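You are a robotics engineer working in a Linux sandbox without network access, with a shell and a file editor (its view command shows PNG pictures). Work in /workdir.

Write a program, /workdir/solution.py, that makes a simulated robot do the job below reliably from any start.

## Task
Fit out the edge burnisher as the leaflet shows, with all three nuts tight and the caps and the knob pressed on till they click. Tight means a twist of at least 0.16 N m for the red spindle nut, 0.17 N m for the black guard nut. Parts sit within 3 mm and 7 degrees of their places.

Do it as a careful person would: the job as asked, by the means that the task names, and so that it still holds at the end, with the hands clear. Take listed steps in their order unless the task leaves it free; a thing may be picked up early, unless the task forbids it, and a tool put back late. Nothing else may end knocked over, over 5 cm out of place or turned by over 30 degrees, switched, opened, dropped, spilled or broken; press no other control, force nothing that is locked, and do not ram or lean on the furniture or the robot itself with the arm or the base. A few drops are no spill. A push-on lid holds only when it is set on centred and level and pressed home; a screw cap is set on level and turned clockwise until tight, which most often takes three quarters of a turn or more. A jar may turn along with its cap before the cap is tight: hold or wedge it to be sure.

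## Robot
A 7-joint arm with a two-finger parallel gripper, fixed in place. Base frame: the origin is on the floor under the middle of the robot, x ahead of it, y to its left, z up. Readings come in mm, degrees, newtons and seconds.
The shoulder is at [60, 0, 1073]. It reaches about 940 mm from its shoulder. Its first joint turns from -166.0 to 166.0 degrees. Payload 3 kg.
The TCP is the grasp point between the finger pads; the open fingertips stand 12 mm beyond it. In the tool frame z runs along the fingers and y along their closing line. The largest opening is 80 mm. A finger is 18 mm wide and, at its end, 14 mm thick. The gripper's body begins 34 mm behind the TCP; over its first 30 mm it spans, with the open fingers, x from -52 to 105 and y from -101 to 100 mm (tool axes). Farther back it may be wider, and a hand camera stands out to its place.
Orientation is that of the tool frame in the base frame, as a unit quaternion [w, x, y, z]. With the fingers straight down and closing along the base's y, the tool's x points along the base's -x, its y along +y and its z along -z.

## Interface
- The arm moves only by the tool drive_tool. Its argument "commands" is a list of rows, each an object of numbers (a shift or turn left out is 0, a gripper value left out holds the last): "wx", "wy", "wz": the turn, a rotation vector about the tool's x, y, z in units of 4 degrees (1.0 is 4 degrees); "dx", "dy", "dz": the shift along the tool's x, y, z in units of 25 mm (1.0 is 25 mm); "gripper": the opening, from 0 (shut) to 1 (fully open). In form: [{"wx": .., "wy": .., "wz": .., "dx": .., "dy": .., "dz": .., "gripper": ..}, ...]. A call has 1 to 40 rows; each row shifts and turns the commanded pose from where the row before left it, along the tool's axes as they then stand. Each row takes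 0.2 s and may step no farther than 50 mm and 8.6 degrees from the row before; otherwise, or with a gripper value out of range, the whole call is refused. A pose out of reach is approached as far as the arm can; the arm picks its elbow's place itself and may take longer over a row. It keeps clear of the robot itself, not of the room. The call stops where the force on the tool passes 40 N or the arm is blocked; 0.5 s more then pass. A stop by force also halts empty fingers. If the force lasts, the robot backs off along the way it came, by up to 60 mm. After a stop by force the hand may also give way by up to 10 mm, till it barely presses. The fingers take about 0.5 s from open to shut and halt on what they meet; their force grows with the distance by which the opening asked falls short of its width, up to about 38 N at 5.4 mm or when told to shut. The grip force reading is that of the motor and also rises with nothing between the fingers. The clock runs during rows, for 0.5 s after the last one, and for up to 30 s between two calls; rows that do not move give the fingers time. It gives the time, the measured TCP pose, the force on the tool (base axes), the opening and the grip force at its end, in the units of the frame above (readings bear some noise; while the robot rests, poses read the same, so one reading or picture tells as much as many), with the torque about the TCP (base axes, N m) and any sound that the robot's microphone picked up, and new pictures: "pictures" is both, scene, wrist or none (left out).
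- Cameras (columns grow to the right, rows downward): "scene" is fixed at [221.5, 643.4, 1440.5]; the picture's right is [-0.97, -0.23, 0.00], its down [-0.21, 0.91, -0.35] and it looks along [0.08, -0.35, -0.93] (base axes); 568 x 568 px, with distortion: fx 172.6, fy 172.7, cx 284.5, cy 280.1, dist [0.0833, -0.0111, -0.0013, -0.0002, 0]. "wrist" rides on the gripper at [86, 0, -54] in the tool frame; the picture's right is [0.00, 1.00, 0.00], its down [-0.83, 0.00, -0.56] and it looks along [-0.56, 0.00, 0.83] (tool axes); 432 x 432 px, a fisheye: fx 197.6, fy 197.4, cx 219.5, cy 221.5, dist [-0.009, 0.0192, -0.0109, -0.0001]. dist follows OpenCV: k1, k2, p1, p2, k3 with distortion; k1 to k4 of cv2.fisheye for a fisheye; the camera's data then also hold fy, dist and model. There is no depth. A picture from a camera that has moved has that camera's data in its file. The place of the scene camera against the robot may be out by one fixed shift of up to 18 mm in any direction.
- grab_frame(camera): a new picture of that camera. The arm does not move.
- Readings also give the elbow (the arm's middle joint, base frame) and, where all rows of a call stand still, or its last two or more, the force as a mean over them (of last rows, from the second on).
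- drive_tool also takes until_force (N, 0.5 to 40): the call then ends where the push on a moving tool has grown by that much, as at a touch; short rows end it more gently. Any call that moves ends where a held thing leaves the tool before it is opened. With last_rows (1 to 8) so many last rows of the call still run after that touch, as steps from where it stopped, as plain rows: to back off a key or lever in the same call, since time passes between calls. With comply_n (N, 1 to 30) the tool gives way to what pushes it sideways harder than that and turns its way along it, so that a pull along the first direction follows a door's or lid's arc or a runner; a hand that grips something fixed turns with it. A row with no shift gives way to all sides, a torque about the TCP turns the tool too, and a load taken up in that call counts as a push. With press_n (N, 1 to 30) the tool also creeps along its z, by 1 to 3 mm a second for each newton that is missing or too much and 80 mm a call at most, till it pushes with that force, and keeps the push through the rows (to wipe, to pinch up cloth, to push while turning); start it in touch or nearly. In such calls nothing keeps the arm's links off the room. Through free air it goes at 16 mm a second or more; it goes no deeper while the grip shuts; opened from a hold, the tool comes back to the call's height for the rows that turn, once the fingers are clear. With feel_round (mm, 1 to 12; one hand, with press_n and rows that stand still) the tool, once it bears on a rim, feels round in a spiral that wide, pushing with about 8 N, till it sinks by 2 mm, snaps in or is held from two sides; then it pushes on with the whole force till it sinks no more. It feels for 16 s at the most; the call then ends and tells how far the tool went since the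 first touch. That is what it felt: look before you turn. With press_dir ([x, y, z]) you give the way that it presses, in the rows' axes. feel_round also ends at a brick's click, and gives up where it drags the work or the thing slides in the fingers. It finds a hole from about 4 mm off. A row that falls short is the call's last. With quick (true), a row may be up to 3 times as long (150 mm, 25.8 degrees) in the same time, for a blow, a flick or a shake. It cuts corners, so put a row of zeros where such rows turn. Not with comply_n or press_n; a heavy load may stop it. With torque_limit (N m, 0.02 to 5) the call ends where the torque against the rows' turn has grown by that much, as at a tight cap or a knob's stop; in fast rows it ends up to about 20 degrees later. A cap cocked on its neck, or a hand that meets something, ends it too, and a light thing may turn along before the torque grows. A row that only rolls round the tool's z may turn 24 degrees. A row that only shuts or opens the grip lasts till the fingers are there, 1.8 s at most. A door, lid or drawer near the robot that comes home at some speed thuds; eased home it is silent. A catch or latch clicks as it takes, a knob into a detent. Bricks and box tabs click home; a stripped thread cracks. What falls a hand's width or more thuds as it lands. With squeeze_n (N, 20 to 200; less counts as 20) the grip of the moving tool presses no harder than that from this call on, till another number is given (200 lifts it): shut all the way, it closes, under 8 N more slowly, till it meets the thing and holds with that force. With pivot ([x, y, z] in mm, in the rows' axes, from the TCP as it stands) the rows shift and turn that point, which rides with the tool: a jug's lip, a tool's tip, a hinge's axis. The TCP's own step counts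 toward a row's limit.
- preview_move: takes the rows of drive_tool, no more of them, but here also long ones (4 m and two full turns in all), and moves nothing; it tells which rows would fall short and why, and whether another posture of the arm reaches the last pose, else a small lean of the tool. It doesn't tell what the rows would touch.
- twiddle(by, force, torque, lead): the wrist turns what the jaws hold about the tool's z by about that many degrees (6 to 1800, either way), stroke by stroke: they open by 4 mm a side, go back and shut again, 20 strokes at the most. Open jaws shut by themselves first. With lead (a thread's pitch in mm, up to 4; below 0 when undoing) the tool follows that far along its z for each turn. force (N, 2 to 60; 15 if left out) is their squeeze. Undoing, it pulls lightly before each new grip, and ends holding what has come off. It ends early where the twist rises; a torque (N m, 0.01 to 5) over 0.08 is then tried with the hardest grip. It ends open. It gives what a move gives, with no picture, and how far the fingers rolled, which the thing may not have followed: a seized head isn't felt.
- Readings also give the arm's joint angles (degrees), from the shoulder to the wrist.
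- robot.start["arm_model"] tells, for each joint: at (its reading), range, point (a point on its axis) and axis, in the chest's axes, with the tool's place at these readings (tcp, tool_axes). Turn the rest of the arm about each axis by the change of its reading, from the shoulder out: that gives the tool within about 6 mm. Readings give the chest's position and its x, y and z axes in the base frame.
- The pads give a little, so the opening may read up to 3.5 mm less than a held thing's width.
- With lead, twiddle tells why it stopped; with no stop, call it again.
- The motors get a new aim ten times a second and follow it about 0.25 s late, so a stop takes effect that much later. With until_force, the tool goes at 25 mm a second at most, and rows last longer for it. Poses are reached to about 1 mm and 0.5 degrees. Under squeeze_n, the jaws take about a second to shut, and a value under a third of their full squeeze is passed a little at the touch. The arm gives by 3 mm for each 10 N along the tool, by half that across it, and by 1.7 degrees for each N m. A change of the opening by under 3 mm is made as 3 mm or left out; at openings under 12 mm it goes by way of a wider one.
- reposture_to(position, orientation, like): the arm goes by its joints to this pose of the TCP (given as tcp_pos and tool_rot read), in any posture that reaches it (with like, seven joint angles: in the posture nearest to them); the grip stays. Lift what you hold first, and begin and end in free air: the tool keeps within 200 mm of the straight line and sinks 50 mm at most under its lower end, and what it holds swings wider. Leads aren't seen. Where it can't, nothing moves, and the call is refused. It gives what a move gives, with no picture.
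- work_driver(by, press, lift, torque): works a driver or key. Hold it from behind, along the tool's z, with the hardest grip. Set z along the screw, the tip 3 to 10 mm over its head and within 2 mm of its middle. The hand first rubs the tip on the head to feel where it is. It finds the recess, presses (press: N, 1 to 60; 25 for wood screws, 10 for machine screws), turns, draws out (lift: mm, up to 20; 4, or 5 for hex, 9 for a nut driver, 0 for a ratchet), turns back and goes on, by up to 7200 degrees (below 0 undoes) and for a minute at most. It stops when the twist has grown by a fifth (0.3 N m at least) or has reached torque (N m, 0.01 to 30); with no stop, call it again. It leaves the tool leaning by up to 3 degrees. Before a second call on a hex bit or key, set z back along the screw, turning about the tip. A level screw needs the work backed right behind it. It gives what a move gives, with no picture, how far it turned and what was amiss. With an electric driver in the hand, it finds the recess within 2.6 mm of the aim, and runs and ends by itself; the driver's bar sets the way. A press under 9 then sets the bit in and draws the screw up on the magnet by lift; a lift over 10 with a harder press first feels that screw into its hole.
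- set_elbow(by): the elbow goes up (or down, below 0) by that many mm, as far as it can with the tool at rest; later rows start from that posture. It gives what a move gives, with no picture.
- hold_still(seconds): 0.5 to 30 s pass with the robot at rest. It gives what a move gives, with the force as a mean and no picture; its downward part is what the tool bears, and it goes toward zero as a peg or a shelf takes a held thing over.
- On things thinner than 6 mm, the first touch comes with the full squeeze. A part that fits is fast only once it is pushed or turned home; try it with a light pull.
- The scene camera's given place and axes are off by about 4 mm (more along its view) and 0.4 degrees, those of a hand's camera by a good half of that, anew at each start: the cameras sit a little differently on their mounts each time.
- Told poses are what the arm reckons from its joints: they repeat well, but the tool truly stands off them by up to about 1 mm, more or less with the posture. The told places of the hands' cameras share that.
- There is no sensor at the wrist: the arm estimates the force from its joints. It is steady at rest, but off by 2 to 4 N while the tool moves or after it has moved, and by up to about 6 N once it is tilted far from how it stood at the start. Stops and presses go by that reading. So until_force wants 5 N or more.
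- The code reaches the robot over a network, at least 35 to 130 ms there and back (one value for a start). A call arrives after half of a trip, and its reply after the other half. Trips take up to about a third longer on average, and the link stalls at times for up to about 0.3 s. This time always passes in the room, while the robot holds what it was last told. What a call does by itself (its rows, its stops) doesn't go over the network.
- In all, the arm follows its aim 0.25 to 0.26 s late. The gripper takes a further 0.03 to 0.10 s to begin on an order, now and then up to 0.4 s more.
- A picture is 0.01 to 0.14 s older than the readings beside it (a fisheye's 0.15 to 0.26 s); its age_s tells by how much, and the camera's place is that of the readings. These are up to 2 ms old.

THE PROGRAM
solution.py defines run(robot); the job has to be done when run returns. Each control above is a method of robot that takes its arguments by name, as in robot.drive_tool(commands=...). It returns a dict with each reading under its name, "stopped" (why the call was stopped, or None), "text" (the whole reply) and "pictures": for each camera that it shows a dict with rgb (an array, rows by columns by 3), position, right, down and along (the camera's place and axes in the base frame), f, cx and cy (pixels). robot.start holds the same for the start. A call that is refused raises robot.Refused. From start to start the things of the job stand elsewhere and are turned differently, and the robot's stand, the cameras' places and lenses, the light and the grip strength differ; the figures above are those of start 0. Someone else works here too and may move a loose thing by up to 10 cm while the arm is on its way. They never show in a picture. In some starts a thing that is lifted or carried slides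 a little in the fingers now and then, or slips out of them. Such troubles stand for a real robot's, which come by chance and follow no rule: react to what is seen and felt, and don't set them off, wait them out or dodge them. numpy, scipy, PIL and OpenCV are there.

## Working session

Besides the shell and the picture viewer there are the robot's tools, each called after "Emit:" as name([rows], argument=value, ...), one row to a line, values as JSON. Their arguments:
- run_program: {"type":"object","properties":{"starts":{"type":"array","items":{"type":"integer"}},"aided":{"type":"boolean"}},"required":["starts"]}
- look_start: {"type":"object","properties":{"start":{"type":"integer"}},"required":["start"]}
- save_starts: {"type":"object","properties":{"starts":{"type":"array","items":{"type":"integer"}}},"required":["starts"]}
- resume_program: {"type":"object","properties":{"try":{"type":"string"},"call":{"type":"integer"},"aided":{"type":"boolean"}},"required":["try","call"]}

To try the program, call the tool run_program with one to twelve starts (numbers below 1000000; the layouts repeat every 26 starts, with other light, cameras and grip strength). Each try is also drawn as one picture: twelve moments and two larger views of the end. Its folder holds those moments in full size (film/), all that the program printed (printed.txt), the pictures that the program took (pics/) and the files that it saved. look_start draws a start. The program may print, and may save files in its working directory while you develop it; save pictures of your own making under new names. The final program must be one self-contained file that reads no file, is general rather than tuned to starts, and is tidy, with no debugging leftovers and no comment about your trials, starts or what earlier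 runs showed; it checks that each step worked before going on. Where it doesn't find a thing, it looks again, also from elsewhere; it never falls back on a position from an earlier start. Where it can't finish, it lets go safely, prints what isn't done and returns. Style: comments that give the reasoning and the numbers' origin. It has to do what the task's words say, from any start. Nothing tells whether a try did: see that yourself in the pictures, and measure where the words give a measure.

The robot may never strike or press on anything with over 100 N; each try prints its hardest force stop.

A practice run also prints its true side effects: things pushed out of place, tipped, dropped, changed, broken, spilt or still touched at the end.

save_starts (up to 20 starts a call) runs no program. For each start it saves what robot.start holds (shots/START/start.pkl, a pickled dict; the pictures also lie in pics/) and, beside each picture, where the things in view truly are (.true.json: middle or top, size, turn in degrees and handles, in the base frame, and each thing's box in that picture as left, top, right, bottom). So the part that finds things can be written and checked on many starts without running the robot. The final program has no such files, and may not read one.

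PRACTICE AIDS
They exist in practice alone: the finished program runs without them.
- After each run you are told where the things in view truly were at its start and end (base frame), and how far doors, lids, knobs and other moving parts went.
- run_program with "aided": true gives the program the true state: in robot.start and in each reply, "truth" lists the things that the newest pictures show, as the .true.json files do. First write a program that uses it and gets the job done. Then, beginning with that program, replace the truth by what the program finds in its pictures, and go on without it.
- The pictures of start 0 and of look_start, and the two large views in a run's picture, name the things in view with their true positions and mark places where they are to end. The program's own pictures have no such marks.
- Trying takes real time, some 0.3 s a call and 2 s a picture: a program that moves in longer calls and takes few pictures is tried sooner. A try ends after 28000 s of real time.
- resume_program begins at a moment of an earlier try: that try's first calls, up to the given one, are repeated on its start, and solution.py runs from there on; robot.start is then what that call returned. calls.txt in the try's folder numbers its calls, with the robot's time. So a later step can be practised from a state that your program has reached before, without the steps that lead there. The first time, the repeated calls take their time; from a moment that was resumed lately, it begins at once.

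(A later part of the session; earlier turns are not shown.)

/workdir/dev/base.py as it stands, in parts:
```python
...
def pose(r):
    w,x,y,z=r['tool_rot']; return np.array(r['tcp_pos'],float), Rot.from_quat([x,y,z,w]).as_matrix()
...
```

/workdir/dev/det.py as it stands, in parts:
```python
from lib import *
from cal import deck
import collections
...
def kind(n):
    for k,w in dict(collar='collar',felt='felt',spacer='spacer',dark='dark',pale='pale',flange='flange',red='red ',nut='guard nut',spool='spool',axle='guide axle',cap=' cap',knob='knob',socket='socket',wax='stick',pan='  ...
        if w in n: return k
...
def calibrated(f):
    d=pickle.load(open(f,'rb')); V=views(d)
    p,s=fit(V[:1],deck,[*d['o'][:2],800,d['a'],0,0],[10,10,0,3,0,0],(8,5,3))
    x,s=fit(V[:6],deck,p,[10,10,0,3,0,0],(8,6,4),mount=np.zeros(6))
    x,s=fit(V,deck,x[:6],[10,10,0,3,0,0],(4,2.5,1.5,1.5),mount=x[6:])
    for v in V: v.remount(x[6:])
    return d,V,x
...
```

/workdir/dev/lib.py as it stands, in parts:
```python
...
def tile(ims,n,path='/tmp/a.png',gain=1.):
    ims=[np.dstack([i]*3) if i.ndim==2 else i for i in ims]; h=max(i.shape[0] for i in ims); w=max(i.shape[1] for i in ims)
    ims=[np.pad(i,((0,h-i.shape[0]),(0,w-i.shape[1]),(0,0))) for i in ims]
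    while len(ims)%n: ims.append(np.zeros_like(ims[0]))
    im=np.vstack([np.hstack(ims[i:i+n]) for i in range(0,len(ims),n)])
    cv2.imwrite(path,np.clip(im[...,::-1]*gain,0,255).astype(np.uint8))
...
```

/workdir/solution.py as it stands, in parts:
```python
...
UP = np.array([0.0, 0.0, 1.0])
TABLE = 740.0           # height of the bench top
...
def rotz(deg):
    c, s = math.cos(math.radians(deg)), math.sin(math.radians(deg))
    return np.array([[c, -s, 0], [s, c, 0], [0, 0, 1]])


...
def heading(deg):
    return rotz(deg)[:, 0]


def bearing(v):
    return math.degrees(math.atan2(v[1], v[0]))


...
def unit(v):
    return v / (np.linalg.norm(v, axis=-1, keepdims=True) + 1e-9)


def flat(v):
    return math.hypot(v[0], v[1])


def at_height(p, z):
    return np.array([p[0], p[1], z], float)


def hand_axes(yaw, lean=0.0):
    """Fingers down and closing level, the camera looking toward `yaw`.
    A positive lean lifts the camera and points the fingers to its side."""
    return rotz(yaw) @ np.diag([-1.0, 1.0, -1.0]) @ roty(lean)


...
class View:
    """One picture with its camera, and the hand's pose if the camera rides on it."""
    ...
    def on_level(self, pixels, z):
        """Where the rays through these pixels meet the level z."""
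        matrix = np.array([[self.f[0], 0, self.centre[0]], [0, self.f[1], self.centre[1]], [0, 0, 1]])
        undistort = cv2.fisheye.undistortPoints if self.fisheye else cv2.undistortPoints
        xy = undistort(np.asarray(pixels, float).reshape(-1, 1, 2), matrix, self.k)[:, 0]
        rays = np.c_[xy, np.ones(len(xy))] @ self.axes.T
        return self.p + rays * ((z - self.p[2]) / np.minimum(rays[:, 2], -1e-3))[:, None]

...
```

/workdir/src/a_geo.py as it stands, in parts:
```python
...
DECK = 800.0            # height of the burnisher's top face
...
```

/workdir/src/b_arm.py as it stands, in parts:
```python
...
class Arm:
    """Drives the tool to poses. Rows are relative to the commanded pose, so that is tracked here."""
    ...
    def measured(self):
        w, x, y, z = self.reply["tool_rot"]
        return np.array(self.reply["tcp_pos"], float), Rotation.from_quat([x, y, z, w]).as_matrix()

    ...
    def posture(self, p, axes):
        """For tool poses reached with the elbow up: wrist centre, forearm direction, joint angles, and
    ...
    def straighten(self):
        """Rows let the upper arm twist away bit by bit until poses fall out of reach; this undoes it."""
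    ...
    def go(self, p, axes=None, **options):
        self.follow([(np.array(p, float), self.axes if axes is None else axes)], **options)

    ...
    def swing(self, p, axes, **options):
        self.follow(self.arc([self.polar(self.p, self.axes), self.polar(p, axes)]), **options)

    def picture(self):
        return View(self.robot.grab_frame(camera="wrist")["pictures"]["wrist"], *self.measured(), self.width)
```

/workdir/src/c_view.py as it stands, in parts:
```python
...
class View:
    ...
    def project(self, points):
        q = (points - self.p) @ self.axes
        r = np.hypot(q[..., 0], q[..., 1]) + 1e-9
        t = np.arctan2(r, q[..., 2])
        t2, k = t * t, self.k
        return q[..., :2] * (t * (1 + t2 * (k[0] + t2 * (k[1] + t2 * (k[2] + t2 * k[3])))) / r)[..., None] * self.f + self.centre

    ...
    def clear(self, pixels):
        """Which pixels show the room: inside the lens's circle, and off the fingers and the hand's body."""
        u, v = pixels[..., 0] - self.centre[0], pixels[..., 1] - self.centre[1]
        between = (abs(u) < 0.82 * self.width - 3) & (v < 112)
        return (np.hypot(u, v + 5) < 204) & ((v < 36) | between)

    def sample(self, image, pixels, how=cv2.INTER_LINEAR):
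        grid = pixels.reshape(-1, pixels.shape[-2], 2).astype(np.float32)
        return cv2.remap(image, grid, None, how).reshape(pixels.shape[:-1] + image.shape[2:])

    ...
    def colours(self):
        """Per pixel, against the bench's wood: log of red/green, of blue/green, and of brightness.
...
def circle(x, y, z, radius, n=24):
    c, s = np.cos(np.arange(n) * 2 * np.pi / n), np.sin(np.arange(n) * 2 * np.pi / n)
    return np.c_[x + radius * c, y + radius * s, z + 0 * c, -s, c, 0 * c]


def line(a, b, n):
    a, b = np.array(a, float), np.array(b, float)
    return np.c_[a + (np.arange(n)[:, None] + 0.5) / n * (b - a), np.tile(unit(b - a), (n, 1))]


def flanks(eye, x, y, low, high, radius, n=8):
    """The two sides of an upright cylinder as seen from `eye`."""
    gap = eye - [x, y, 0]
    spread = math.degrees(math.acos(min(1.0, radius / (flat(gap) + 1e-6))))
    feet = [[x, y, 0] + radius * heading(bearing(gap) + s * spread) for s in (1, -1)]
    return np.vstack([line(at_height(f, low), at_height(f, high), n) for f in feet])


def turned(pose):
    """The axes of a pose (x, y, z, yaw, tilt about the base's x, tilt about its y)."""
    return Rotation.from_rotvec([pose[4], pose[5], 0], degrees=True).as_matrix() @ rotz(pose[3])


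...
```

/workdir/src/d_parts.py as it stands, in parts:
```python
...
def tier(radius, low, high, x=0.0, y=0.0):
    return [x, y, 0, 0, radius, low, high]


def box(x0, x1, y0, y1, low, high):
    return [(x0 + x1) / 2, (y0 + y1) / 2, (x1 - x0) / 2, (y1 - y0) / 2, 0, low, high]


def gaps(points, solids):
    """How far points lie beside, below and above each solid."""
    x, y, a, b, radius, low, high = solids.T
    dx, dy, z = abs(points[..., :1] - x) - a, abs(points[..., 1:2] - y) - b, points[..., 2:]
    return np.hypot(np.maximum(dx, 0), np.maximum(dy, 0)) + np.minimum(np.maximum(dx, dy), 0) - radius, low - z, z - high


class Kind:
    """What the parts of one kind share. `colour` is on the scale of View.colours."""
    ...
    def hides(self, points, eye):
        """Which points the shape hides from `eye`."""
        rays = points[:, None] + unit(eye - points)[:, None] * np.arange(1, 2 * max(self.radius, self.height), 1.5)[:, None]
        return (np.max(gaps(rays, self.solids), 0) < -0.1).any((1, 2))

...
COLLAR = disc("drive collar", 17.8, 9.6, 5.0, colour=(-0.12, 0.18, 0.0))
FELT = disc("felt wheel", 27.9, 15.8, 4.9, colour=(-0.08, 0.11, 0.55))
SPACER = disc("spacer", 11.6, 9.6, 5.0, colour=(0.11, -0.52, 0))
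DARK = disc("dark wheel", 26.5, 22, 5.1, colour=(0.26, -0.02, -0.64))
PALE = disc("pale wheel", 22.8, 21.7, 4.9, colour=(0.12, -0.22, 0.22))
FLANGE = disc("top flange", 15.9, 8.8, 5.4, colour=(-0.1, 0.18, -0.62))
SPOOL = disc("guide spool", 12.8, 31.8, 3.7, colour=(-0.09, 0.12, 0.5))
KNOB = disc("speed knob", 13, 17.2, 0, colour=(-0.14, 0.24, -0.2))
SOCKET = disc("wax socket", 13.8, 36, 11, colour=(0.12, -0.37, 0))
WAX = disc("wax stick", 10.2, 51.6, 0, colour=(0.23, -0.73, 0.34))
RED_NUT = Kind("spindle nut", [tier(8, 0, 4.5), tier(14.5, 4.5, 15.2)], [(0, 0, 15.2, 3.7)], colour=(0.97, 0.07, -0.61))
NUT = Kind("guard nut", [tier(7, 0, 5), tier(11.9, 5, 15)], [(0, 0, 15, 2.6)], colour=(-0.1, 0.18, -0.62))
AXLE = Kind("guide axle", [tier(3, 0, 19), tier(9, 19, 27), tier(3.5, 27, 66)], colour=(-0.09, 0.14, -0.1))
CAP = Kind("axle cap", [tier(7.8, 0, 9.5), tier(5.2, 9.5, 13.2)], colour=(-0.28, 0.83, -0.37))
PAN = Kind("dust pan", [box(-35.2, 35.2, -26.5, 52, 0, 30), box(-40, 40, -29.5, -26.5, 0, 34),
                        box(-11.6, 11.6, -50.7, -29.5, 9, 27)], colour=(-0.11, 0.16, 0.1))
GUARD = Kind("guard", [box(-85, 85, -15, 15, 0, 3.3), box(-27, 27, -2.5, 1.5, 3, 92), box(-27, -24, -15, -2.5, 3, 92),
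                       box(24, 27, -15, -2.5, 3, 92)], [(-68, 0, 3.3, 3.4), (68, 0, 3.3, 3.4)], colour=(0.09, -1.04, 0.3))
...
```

View /tmp/a.png

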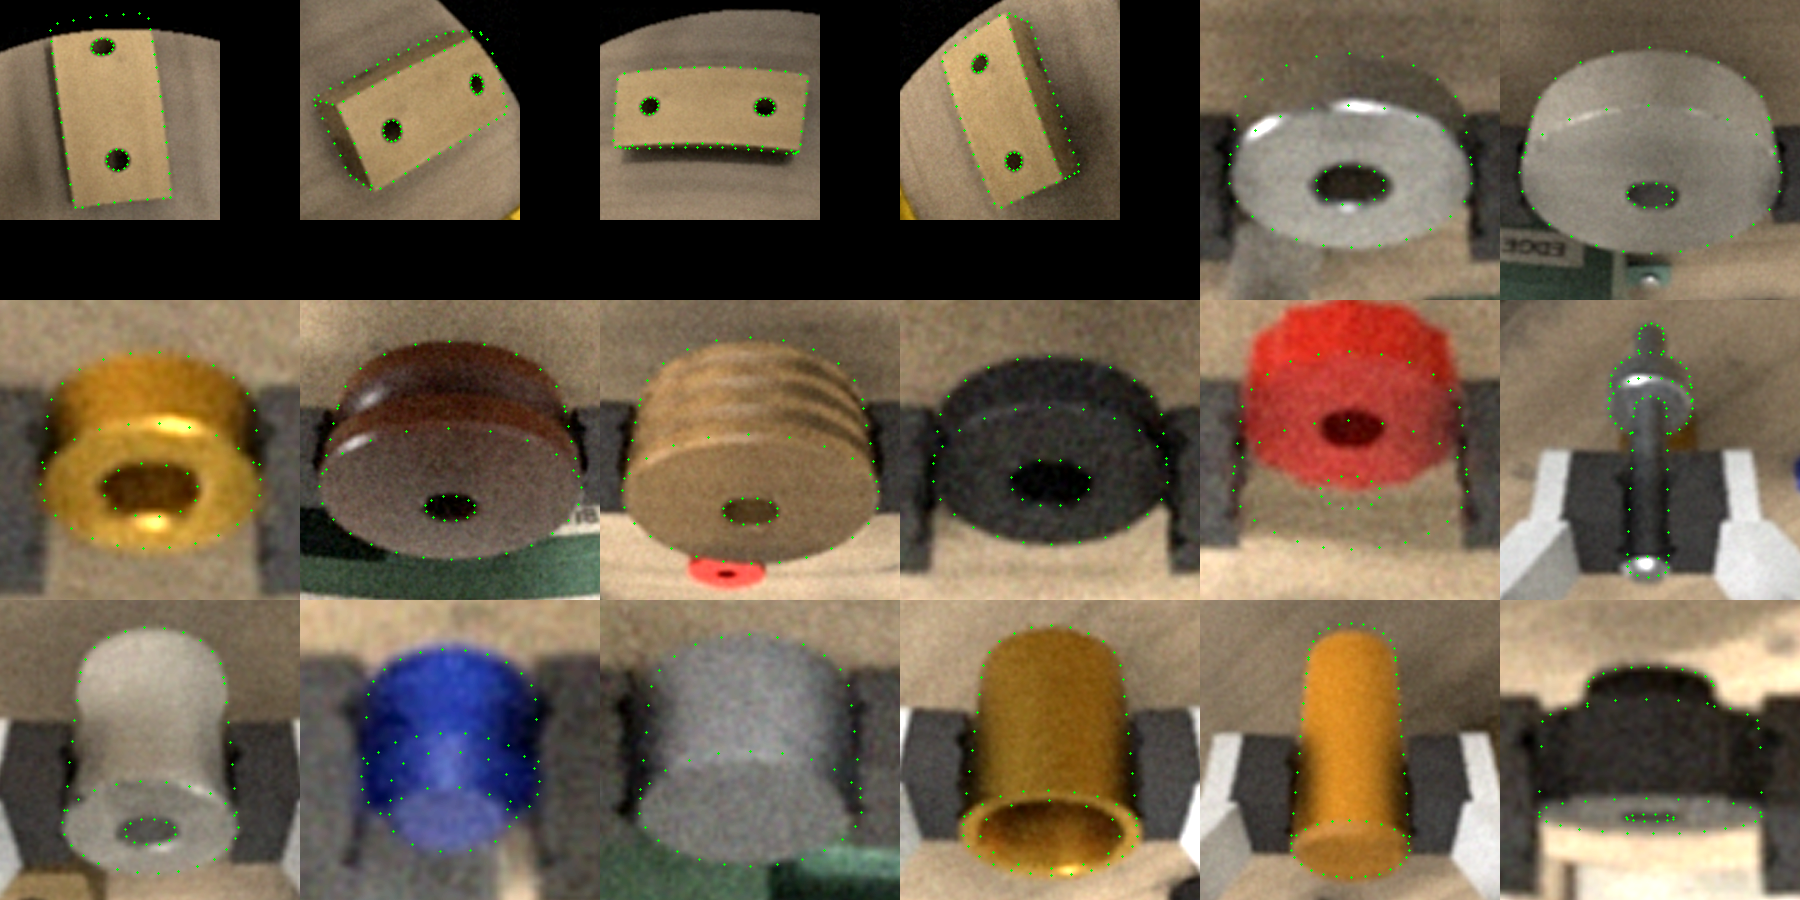

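```bash
cd /workdir; python3 - <<'E'
s=open('src/d_parts.py').read()
s=s[:s.index('BLOCK =')]+'''BLOCK = Kind("block", [box(-45, 45, -20, 20, 0, 26)], [(-27, 0, 26, 4.4), (27, 0, 26, 4.4)], colour=(0.03, -0.2, 0.1))
KIT = [PAN, COLLAR, FELT, SPACER, DARK, PALE, FLANGE, RED_NUT, GUARD, NUT, NUT, AXLE, AXLE, SPOOL, SPOOL, CAP, CAP,
       KNOB, SOCKET, WAX]

# The leaflet leans back by 30 degrees from its foot, here as a flight of steps.
LEAFLET = Kind("leaflet", [box(-215, 215, 0.577 * (z - 20), 200, 0, z) for z in range(20, 300, 20)])

# In the burnisher's frame the origin is the middle of its top; x runs to the right and y to the back.
SPINDLE, RECESS, SHAFT = (0, 2.5), (-124, -1), (124, -1)
STUDS, AXLE_HOLES = [(68, 52.4), (-68, 52.4)], [(75, -45), (-75, -45)]


class Housing(Kind):
    def outline(self, eye):
        """Only the crisp edges: the rim of the top, its three holes and the spindle."""
        return np.vstack([line([-147, y, 0], [147, y, 0], 40) for y in (71, -71)]
                         + [line([x, -68, 0], [x, 68, 0], 20) for x in (150, -150)]
                         + [circle(*hole, 0, 3.3, 12) for hole in AXLE_HOLES]
                         + [circle(*RECESS, 0, 14), flanks(eye, *SPINDLE, 8, 84, 4.9, 12)])


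BURNISHER = Housing("burnisher", [box(-150, 150, -71, 71, -60, 0), box(-172, 172, -14, 14, -60, -50),     # with lugs
                                  box(75, 97, 71, 112, -60, -25),                                         # the lead
                                  tier(5, 0, 108, *SPINDLE), tier(3, 0, 11, *SHAFT)]
                    + [tier(3, 0, 20, *stud) for stud in STUDS])


class Thing:
    """Something of a kind at a pose: x, y, z of its foot, yaw, and two tilts."""

    def __init__(self, kind, p, yaw=0.0):
        self.kind, self.pose = kind, np.array([*p, yaw, 0, 0], float)

    @property
    def p(self):
        return self.pose[:3]

    @property
    def yaw(self):
        return self.pose[3]

    def world(self, points):
        return np.asarray(points, float) @ turned(self.pose).T + self.p

    def local(self, points):
        return (points - self.p) @ turned(self.pose)

    def refit(self, views, leeway=3.0, reaches=(4, 2.5, 1.5, 1.5)):
        """Slides it level onto its edges in the views; returns the share of its outline that was found."""
        self.pose, share = fit(views, self.kind.outline, self.pose,
                               [leeway, leeway, 0, 0 if self.kind.round else leeway, 0, 0], reaches)
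        return share

    def colour(self, views):
        samples = []
        for view in views:
            pixels = view.project(self.world(self.kind.core))
            samples.append(np.median(view.sample(view.colours, pixels), 0))
        return np.median(samples, 0)
'''
open('src/d_parts.py','w').write(s)
E
cat > dev/scan.py <<'E'
from det import *
def carve(views, base, z):
    grid = base.world(np.stack(np.meshgrid(np.arange(-700, 700, 2.), np.arange(-300, 400, 2.), z - DECK), -1)[:, :, 0])
    seen = []
    for view in views:
        pixels = view.project(grid)
        ok = view.clear(pixels) & (np.linalg.norm(grid - view.p, axis=2) < 1.8 * (view.p[2] - z))
        seen.append(np.where(ok, view.sample(view.foreign, pixels), 2))
    return grid, np.sort(seen,0)
if __name__=='__main__':
  ims=[]
  for i in (0,2,3,5,6,9):
    d,V,x=calibrated(f'runs/019_start{i}/survey.pkl'); base=Thing(BURNISHER,x[:3],x[3]); t=time.time()
    g,a=carve(V,base,746); g,b=carve(V,base,763); print(time.time()-t)
    ims+=[np.minimum(a[0],1)[::-1]*255,np.minimum(a[1],1)[::-1]*255,np.minimum(b[1],1)[::-1]*255]
  tile(ims,3)
E
sed -i 's/^from cal import deck/import time; deck=BURNISHER.outline/' dev/det.py; python3 dev/scan.py
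```

```text
1.9547264575958252
1.4829680919647217
1.6056478023529053
1.6267709732055664
1.6938812732696533
1.8773198127746582
```

View /tmp/a.png

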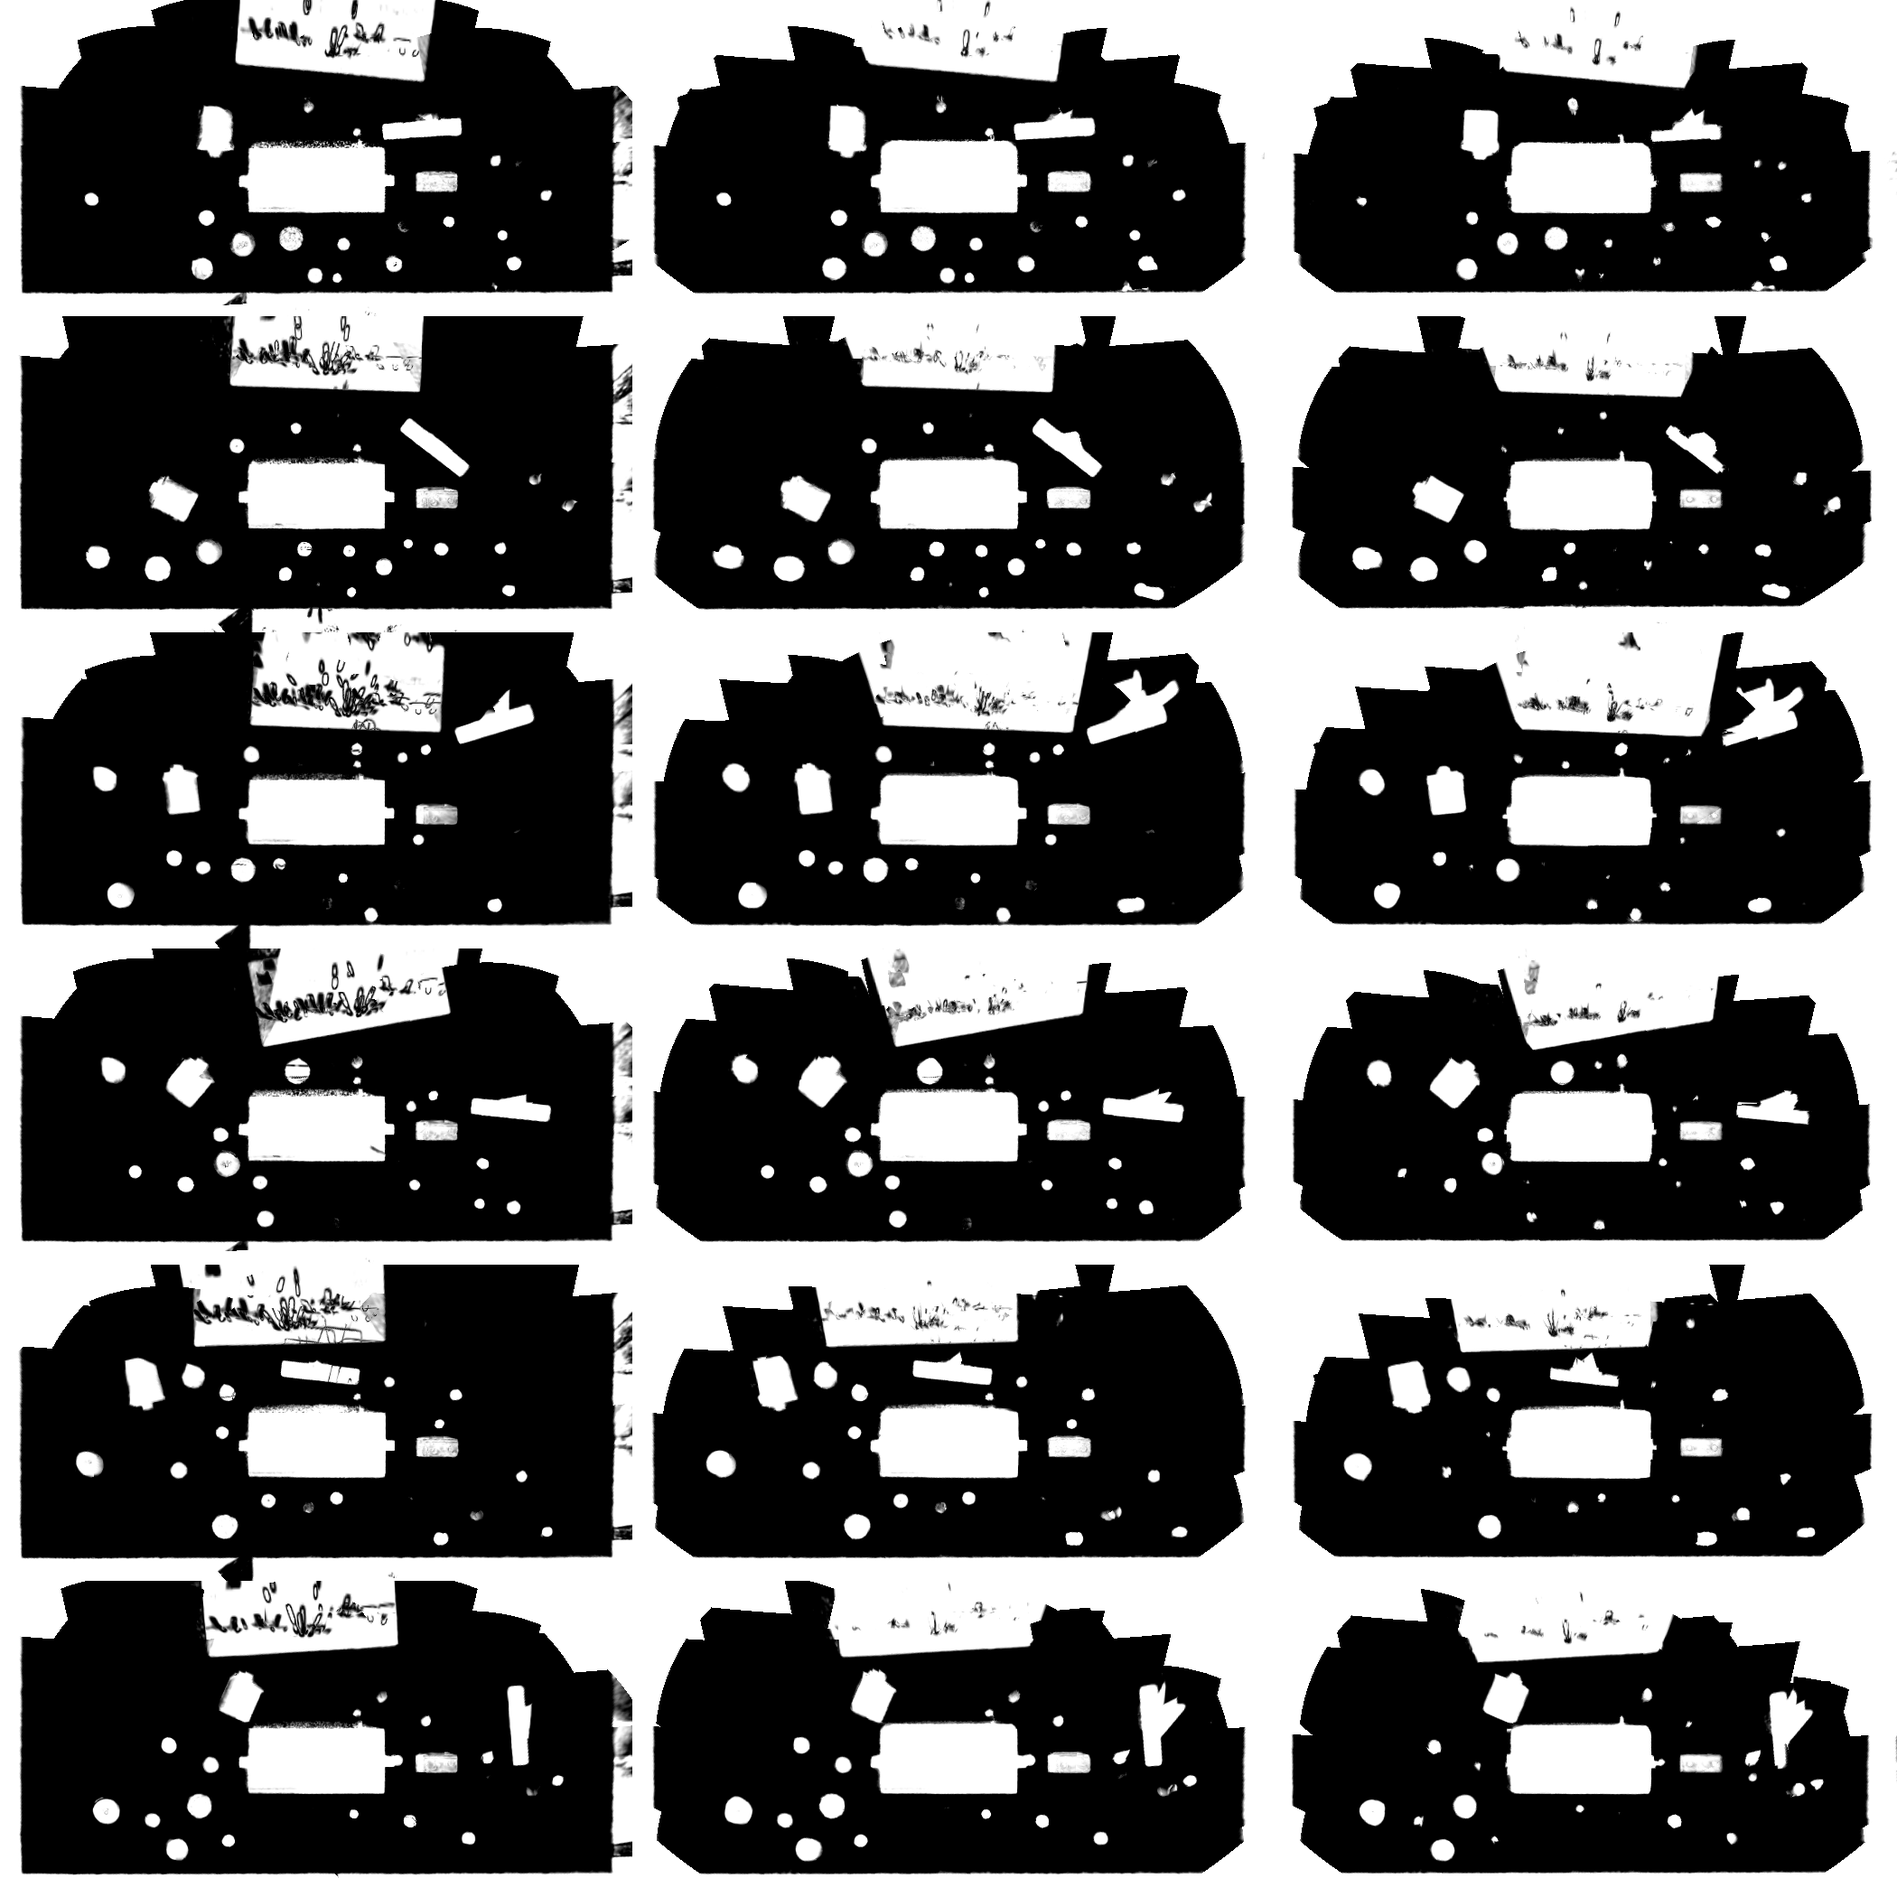

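```bash
cd /workdir; cat > src/e_find.py <<'E'


# ---------------------------------------------------------------- finding things on the bench

def find_burnisher(view):
    """A first idea of its pose from the largest green patch, or None."""
    red, blue = view.colours[..., 0], view.colours[..., 1]
    green = (red < -0.2) & (red + 0.8 * blue < -0.12) & view.clear(np.dstack(np.indices(red.shape)[::-1]))
    labels, count = ndimage.label(ndimage.binary_opening(green, np.ones((5, 5))))
    if not count:
        return None
    patch = np.argwhere(labels == 1 + np.argmax(np.bincount(labels.ravel())[1:]))[:, ::-1]
    centre, (a, b), yaw = cv2.minAreaRect(view.on_level(patch, DECK - 5)[:, :2].astype(np.float32))
    if not 220 < max(a, b) < 400:
        return None
    yaw = yaw if a > b else yaw - 90
    return Thing(BURNISHER, at_height(centre, DECK), yaw if heading(yaw + 90)[:2] @ centre > 0 else yaw + 180)


class Survey:
    """Maps the bench from several views: a spot is taken only if hardly any view sees wood through it."""

    STEP = 2.0

    def __init__(self, views, burnisher):
        self.views, self.burnisher = views, burnisher
        self.grid = np.stack(np.meshgrid(np.arange(-700, 700, self.STEP), np.arange(-300, 400, self.STEP), 0), -1)[:, :, 0]
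        self.low = self.taken(TABLE + 6)
        labels, _ = ndimage.label(~self.low)
        wood = np.argwhere(labels == 1 + np.argmax(np.bincount(labels.ravel())[1:]))[:, ::-1]
        self.top = cv2.fillConvexPoly(np.zeros(labels.shape, np.uint8), cv2.convexHull(wood.astype(np.int32)), 1) > 0
        self.open = ndimage.binary_erosion(self.top, iterations=2) & (gaps(self.grid, BURNISHER.solids)[0].min(-1) > 4)

    def taken(self, z):
        points, votes = self.burnisher.world(self.grid + (z - DECK) * UP), []
        for view in self.views:
            pixels = view.project(points)
            steep = np.linalg.norm(points - view.p, axis=2) < 1.8 * (view.p[2] - z)
            votes.append(np.where(view.clear(pixels) & steep, view.sample(view.foreign, pixels), 2))
        votes = np.sort(votes, 0)
        return np.take_along_axis(votes, (votes < 2).sum(0, keepdims=True) // 4, 0)[0] > 0.5

    def patches(self):
        labels, count = ndimage.label(ndimage.binary_opening(ndimage.binary_fill_holes(self.low & self.open), iterations=2))
        return [self.grid[labels == i + 1] for i in range(count)]

    def leaflet(self):
        """Its foot is the straight front edge of the large patch behind the burnisher."""
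        patch = max(self.patches(), key=lambda points: (points[:, 1] > 100).sum())
        xs = np.unique(patch[:, 0])
        front = np.array([[x, patch[patch[:, 0] == x, 1].min(), 0] for x in xs])
        tries = [(abs((front - p) @ heading(yaw + 90)) < 4, yaw) for p in front[::10] for yaw in range(-40, 41)]
        on_line, yaw = max(tries, key=lambda t: t[0].sum())
        if on_line.sum() * self.STEP < 150:
            return None
        foot = (front[on_line][0] + front[on_line][-1]) / 2 - 4 * heading(yaw + 90)
        return Thing(LEAFLET, self.burnisher.world(foot + (TABLE - DECK) * UP), self.burnisher.yaw + yaw)

    def guesses(self, kinds):
        """Things that might stand on the patches. Round ones stand where a patch is widest; white and
        steel sides can pass for wood, so the levels of an axle's collar and a spool's top count too."""
        def standing(kind, point, yaw=0.0):
            return Thing(kind, self.burnisher.world(point + (TABLE - DECK) * UP), self.burnisher.yaw + yaw)

        for z, group in ((6, [k for k in kinds if k.round]), (23, [AXLE]), (31, [SPOOL])):
            solid = ndimage.binary_fill_holes(self.taken(TABLE + z) & self.open)
            depth = ndimage.gaussian_filter(ndimage.distance_transform_edt(solid), 1) * self.STEP
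            peaks = (depth == ndimage.maximum_filter(depth, 11)) & (depth > 2.5)
            for point, radius in zip(self.grid[peaks], depth[peaks] + 1.5):
                yield from (standing(k, point) for k in group if k in kinds and abs(k.radius - radius) < 4 + 0.2 * k.radius)
        for patch in self.patches():
            if 1500 < len(patch) * self.STEP ** 2 < 15000:
                for kind in (k for k in kinds if not k.round):
                    yield from (standing(kind, point, yaw) for point, yaw in self.footings(kind, patch))

    def footings(self, kind, patch):
        """The two poses, half a turn apart, in which the kind's footprint covers a patch best."""
        patch, best = patch[::3], []
        for yaws in (range(0, 180, 4), range(180, 360, 4)):
            tries = [(patch.mean(0) + shift * heading(yaw + 90), yaw) for yaw in yaws for shift in range(-16, 17, 4)]
            best.append(max(tries, key=lambda t: (gaps((patch - t[0]) @ rotz(t[1]), kind.solids)[0].min(1) < 1).sum()))
        return best
E
cat > src/f_bench.py <<'E'


# ---------------------------------------------------------------- what is where, and where the hand fits

def skin(x0, x1, y0, y1, z0, z1, step):
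    """Points on the faces of a box."""
    ticks = [np.linspace(a, b, math.ceil((b - a) / step) + 1) for a, b in ((x0, x1), (y0, y1), (z0, z1))]
    points = np.stack(np.meshgrid(*ticks), -1).reshape(-1, 3)
    return points[((points == [x0, y0, z0]) | (points == [x1, y1, z1])).any(1)]


# The hand in the tool's frame, measured in the scene camera's pictures.
PALM = np.vstack([skin(-20, 20, -102, 102, -75, -34, 8), skin(-45, 45, -102, 102, -165, -75, 22),
                  skin(-53, -20, -17, 17, -75, -45, 8),                                           # the plug
                  skin(20, 70, -10, 10, -90, -69, 10), skin(70, 109, -14, 14, -90, -49, 9)])      # the camera
FINGER = np.vstack([skin(-9.5, 9.5, 0, 14.5, -7, 12, 5), skin(-9.5, 9.5, 0, 26, -34, -7, 7)])
JOINT = np.vstack([circle(0, 0, z, r, r // 4)[:, :3] for r, z in ((40, -62), (75, -58), (105, -30))])


class Bench:
    """What is known to stand where."""

    def __init__(self, arm):
        self.arm, self.things, self.burnisher = arm, [], None

    def clearance(self, p, axes, opening, skip=None, load=None):
        """For tool poses: how far the hand, the wrist and a load (points in the tool's frame) stay from
        all things but `skip`. Heights are known better than places, so they count double."""
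        finger = FINGER + [0, opening / 2, 0]
        hand = np.vstack([PALM, finger, finger * [1, -1, 1]] + ([] if load is None else [load]))
        wrist, forearm, _, _ = self.arm.posture(p, axes)
        points = np.concatenate([p[:, None] + hand @ axes.transpose(0, 2, 1), wrist[:, None] + JOINT,
                                 (wrist - 130 * forearm)[:, None] + JOINT], 1)
        least = np.minimum(np.where(points[..., 2].min(1) < TABLE + 0.5, -1, 99), 60.0)
        for thing in self.things:
            near = np.hypot(*(points[..., :2] - thing.p[:2]).transpose(2, 0, 1)) < thing.kind.radius + 40
            near &= points[..., 2] < thing.p[2] + thing.kind.height + 30
            if thing is not skip and near.any():
                beside, _, above = gaps(thing.local(points[near]), thing.kind.solids)
                np.minimum.at(least, np.nonzero(near)[0], np.maximum(beside, 2 * above).min(1))
        return least

    def views_of(self, thing, views, count=4):
        """The nearest views that have a free sight of it."""
        middle = thing.world([0, 0, thing.kind.height / 2])
        screens = [t for t in self.things if t is not thing and t.kind.height > 50 and not t.kind.round]
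        views = sorted((v for v in views if v.clear(v.project(middle))), key=lambda v: np.linalg.norm(v.p - middle))
        return [v for v in views[:2 * count] if not any(t.kind.hides(t.local(middle[None]), t.local(v.p))[0] for t in screens)][:count]
E
cat > src/t_survey.py <<'E'

import pickle
def run(robot):
    arm = Arm(robot); V = []; T = {}
    def shot(tag):
        r = robot.grab_frame(camera='wrist')
        for t in r.get('truth', []): T[(t['name'], tuple(t['centre']))] = t
        V.append(dict(tag=tag, shot=dict(r['pictures']['wrist']), pose=arm.measured(), width=arm.width, q=arm.reply['joint angles'])); return View(V[-1]['shot'], arm.width)
    b = find_burnisher(View(robot.start['pictures']['wrist'], arm.width)); o = b.p
    az = bearing(o - arm.shoulder)
    arm.swing(at_height(o - 30 * heading(az), 1040), hand_axes(az), rest=True); b = find_burnisher(shot('first')); o, a = b.p.copy(), b.yaw
    try:
        for rel in (-100, -30, 40, 110, 180):
            arm.swing(at_height(o, 935), hand_axes(az + rel), rest=True); shot('ring')
        arm.go(at_height(o, 980))
        for y, xs in ((-130, (0, 220, 440)), (130, (440, 220, 0, -220, -440)), (-130, (-440, -220))):
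            for x in xs:
                d = o + rotz(a) @ [x, y, 0] - at_height(arm.shoulder, 800); p = at_height(arm.shoulder + unit(d) * np.clip(flat(d), 380, 740), 980)
                arm.straighten()
                arm.swing(p, hand_axes(a + 90), rest=True); shot('survey')
    except Trouble as e: print(e)
    print([round(v['q'][2]) for v in V])
    pickle.dump(dict(V=V, T=list(T.values()), o=o, a=a), open('survey.pkl', 'wb'))
E
sed -i 's/return View(self.robot.grab_frame(camera="wrist")\["pictures"\]\["wrist"\], \*self.measured(), self.width)/return View(self.robot.grab_frame(camera="wrist")["pictures"]["wrist"], self.width)/' src/b_arm.py
cat src/[a-f]_*.py src/t_survey.py > solution.py; python3 -c "import solution"
```

```text
(no output)
```

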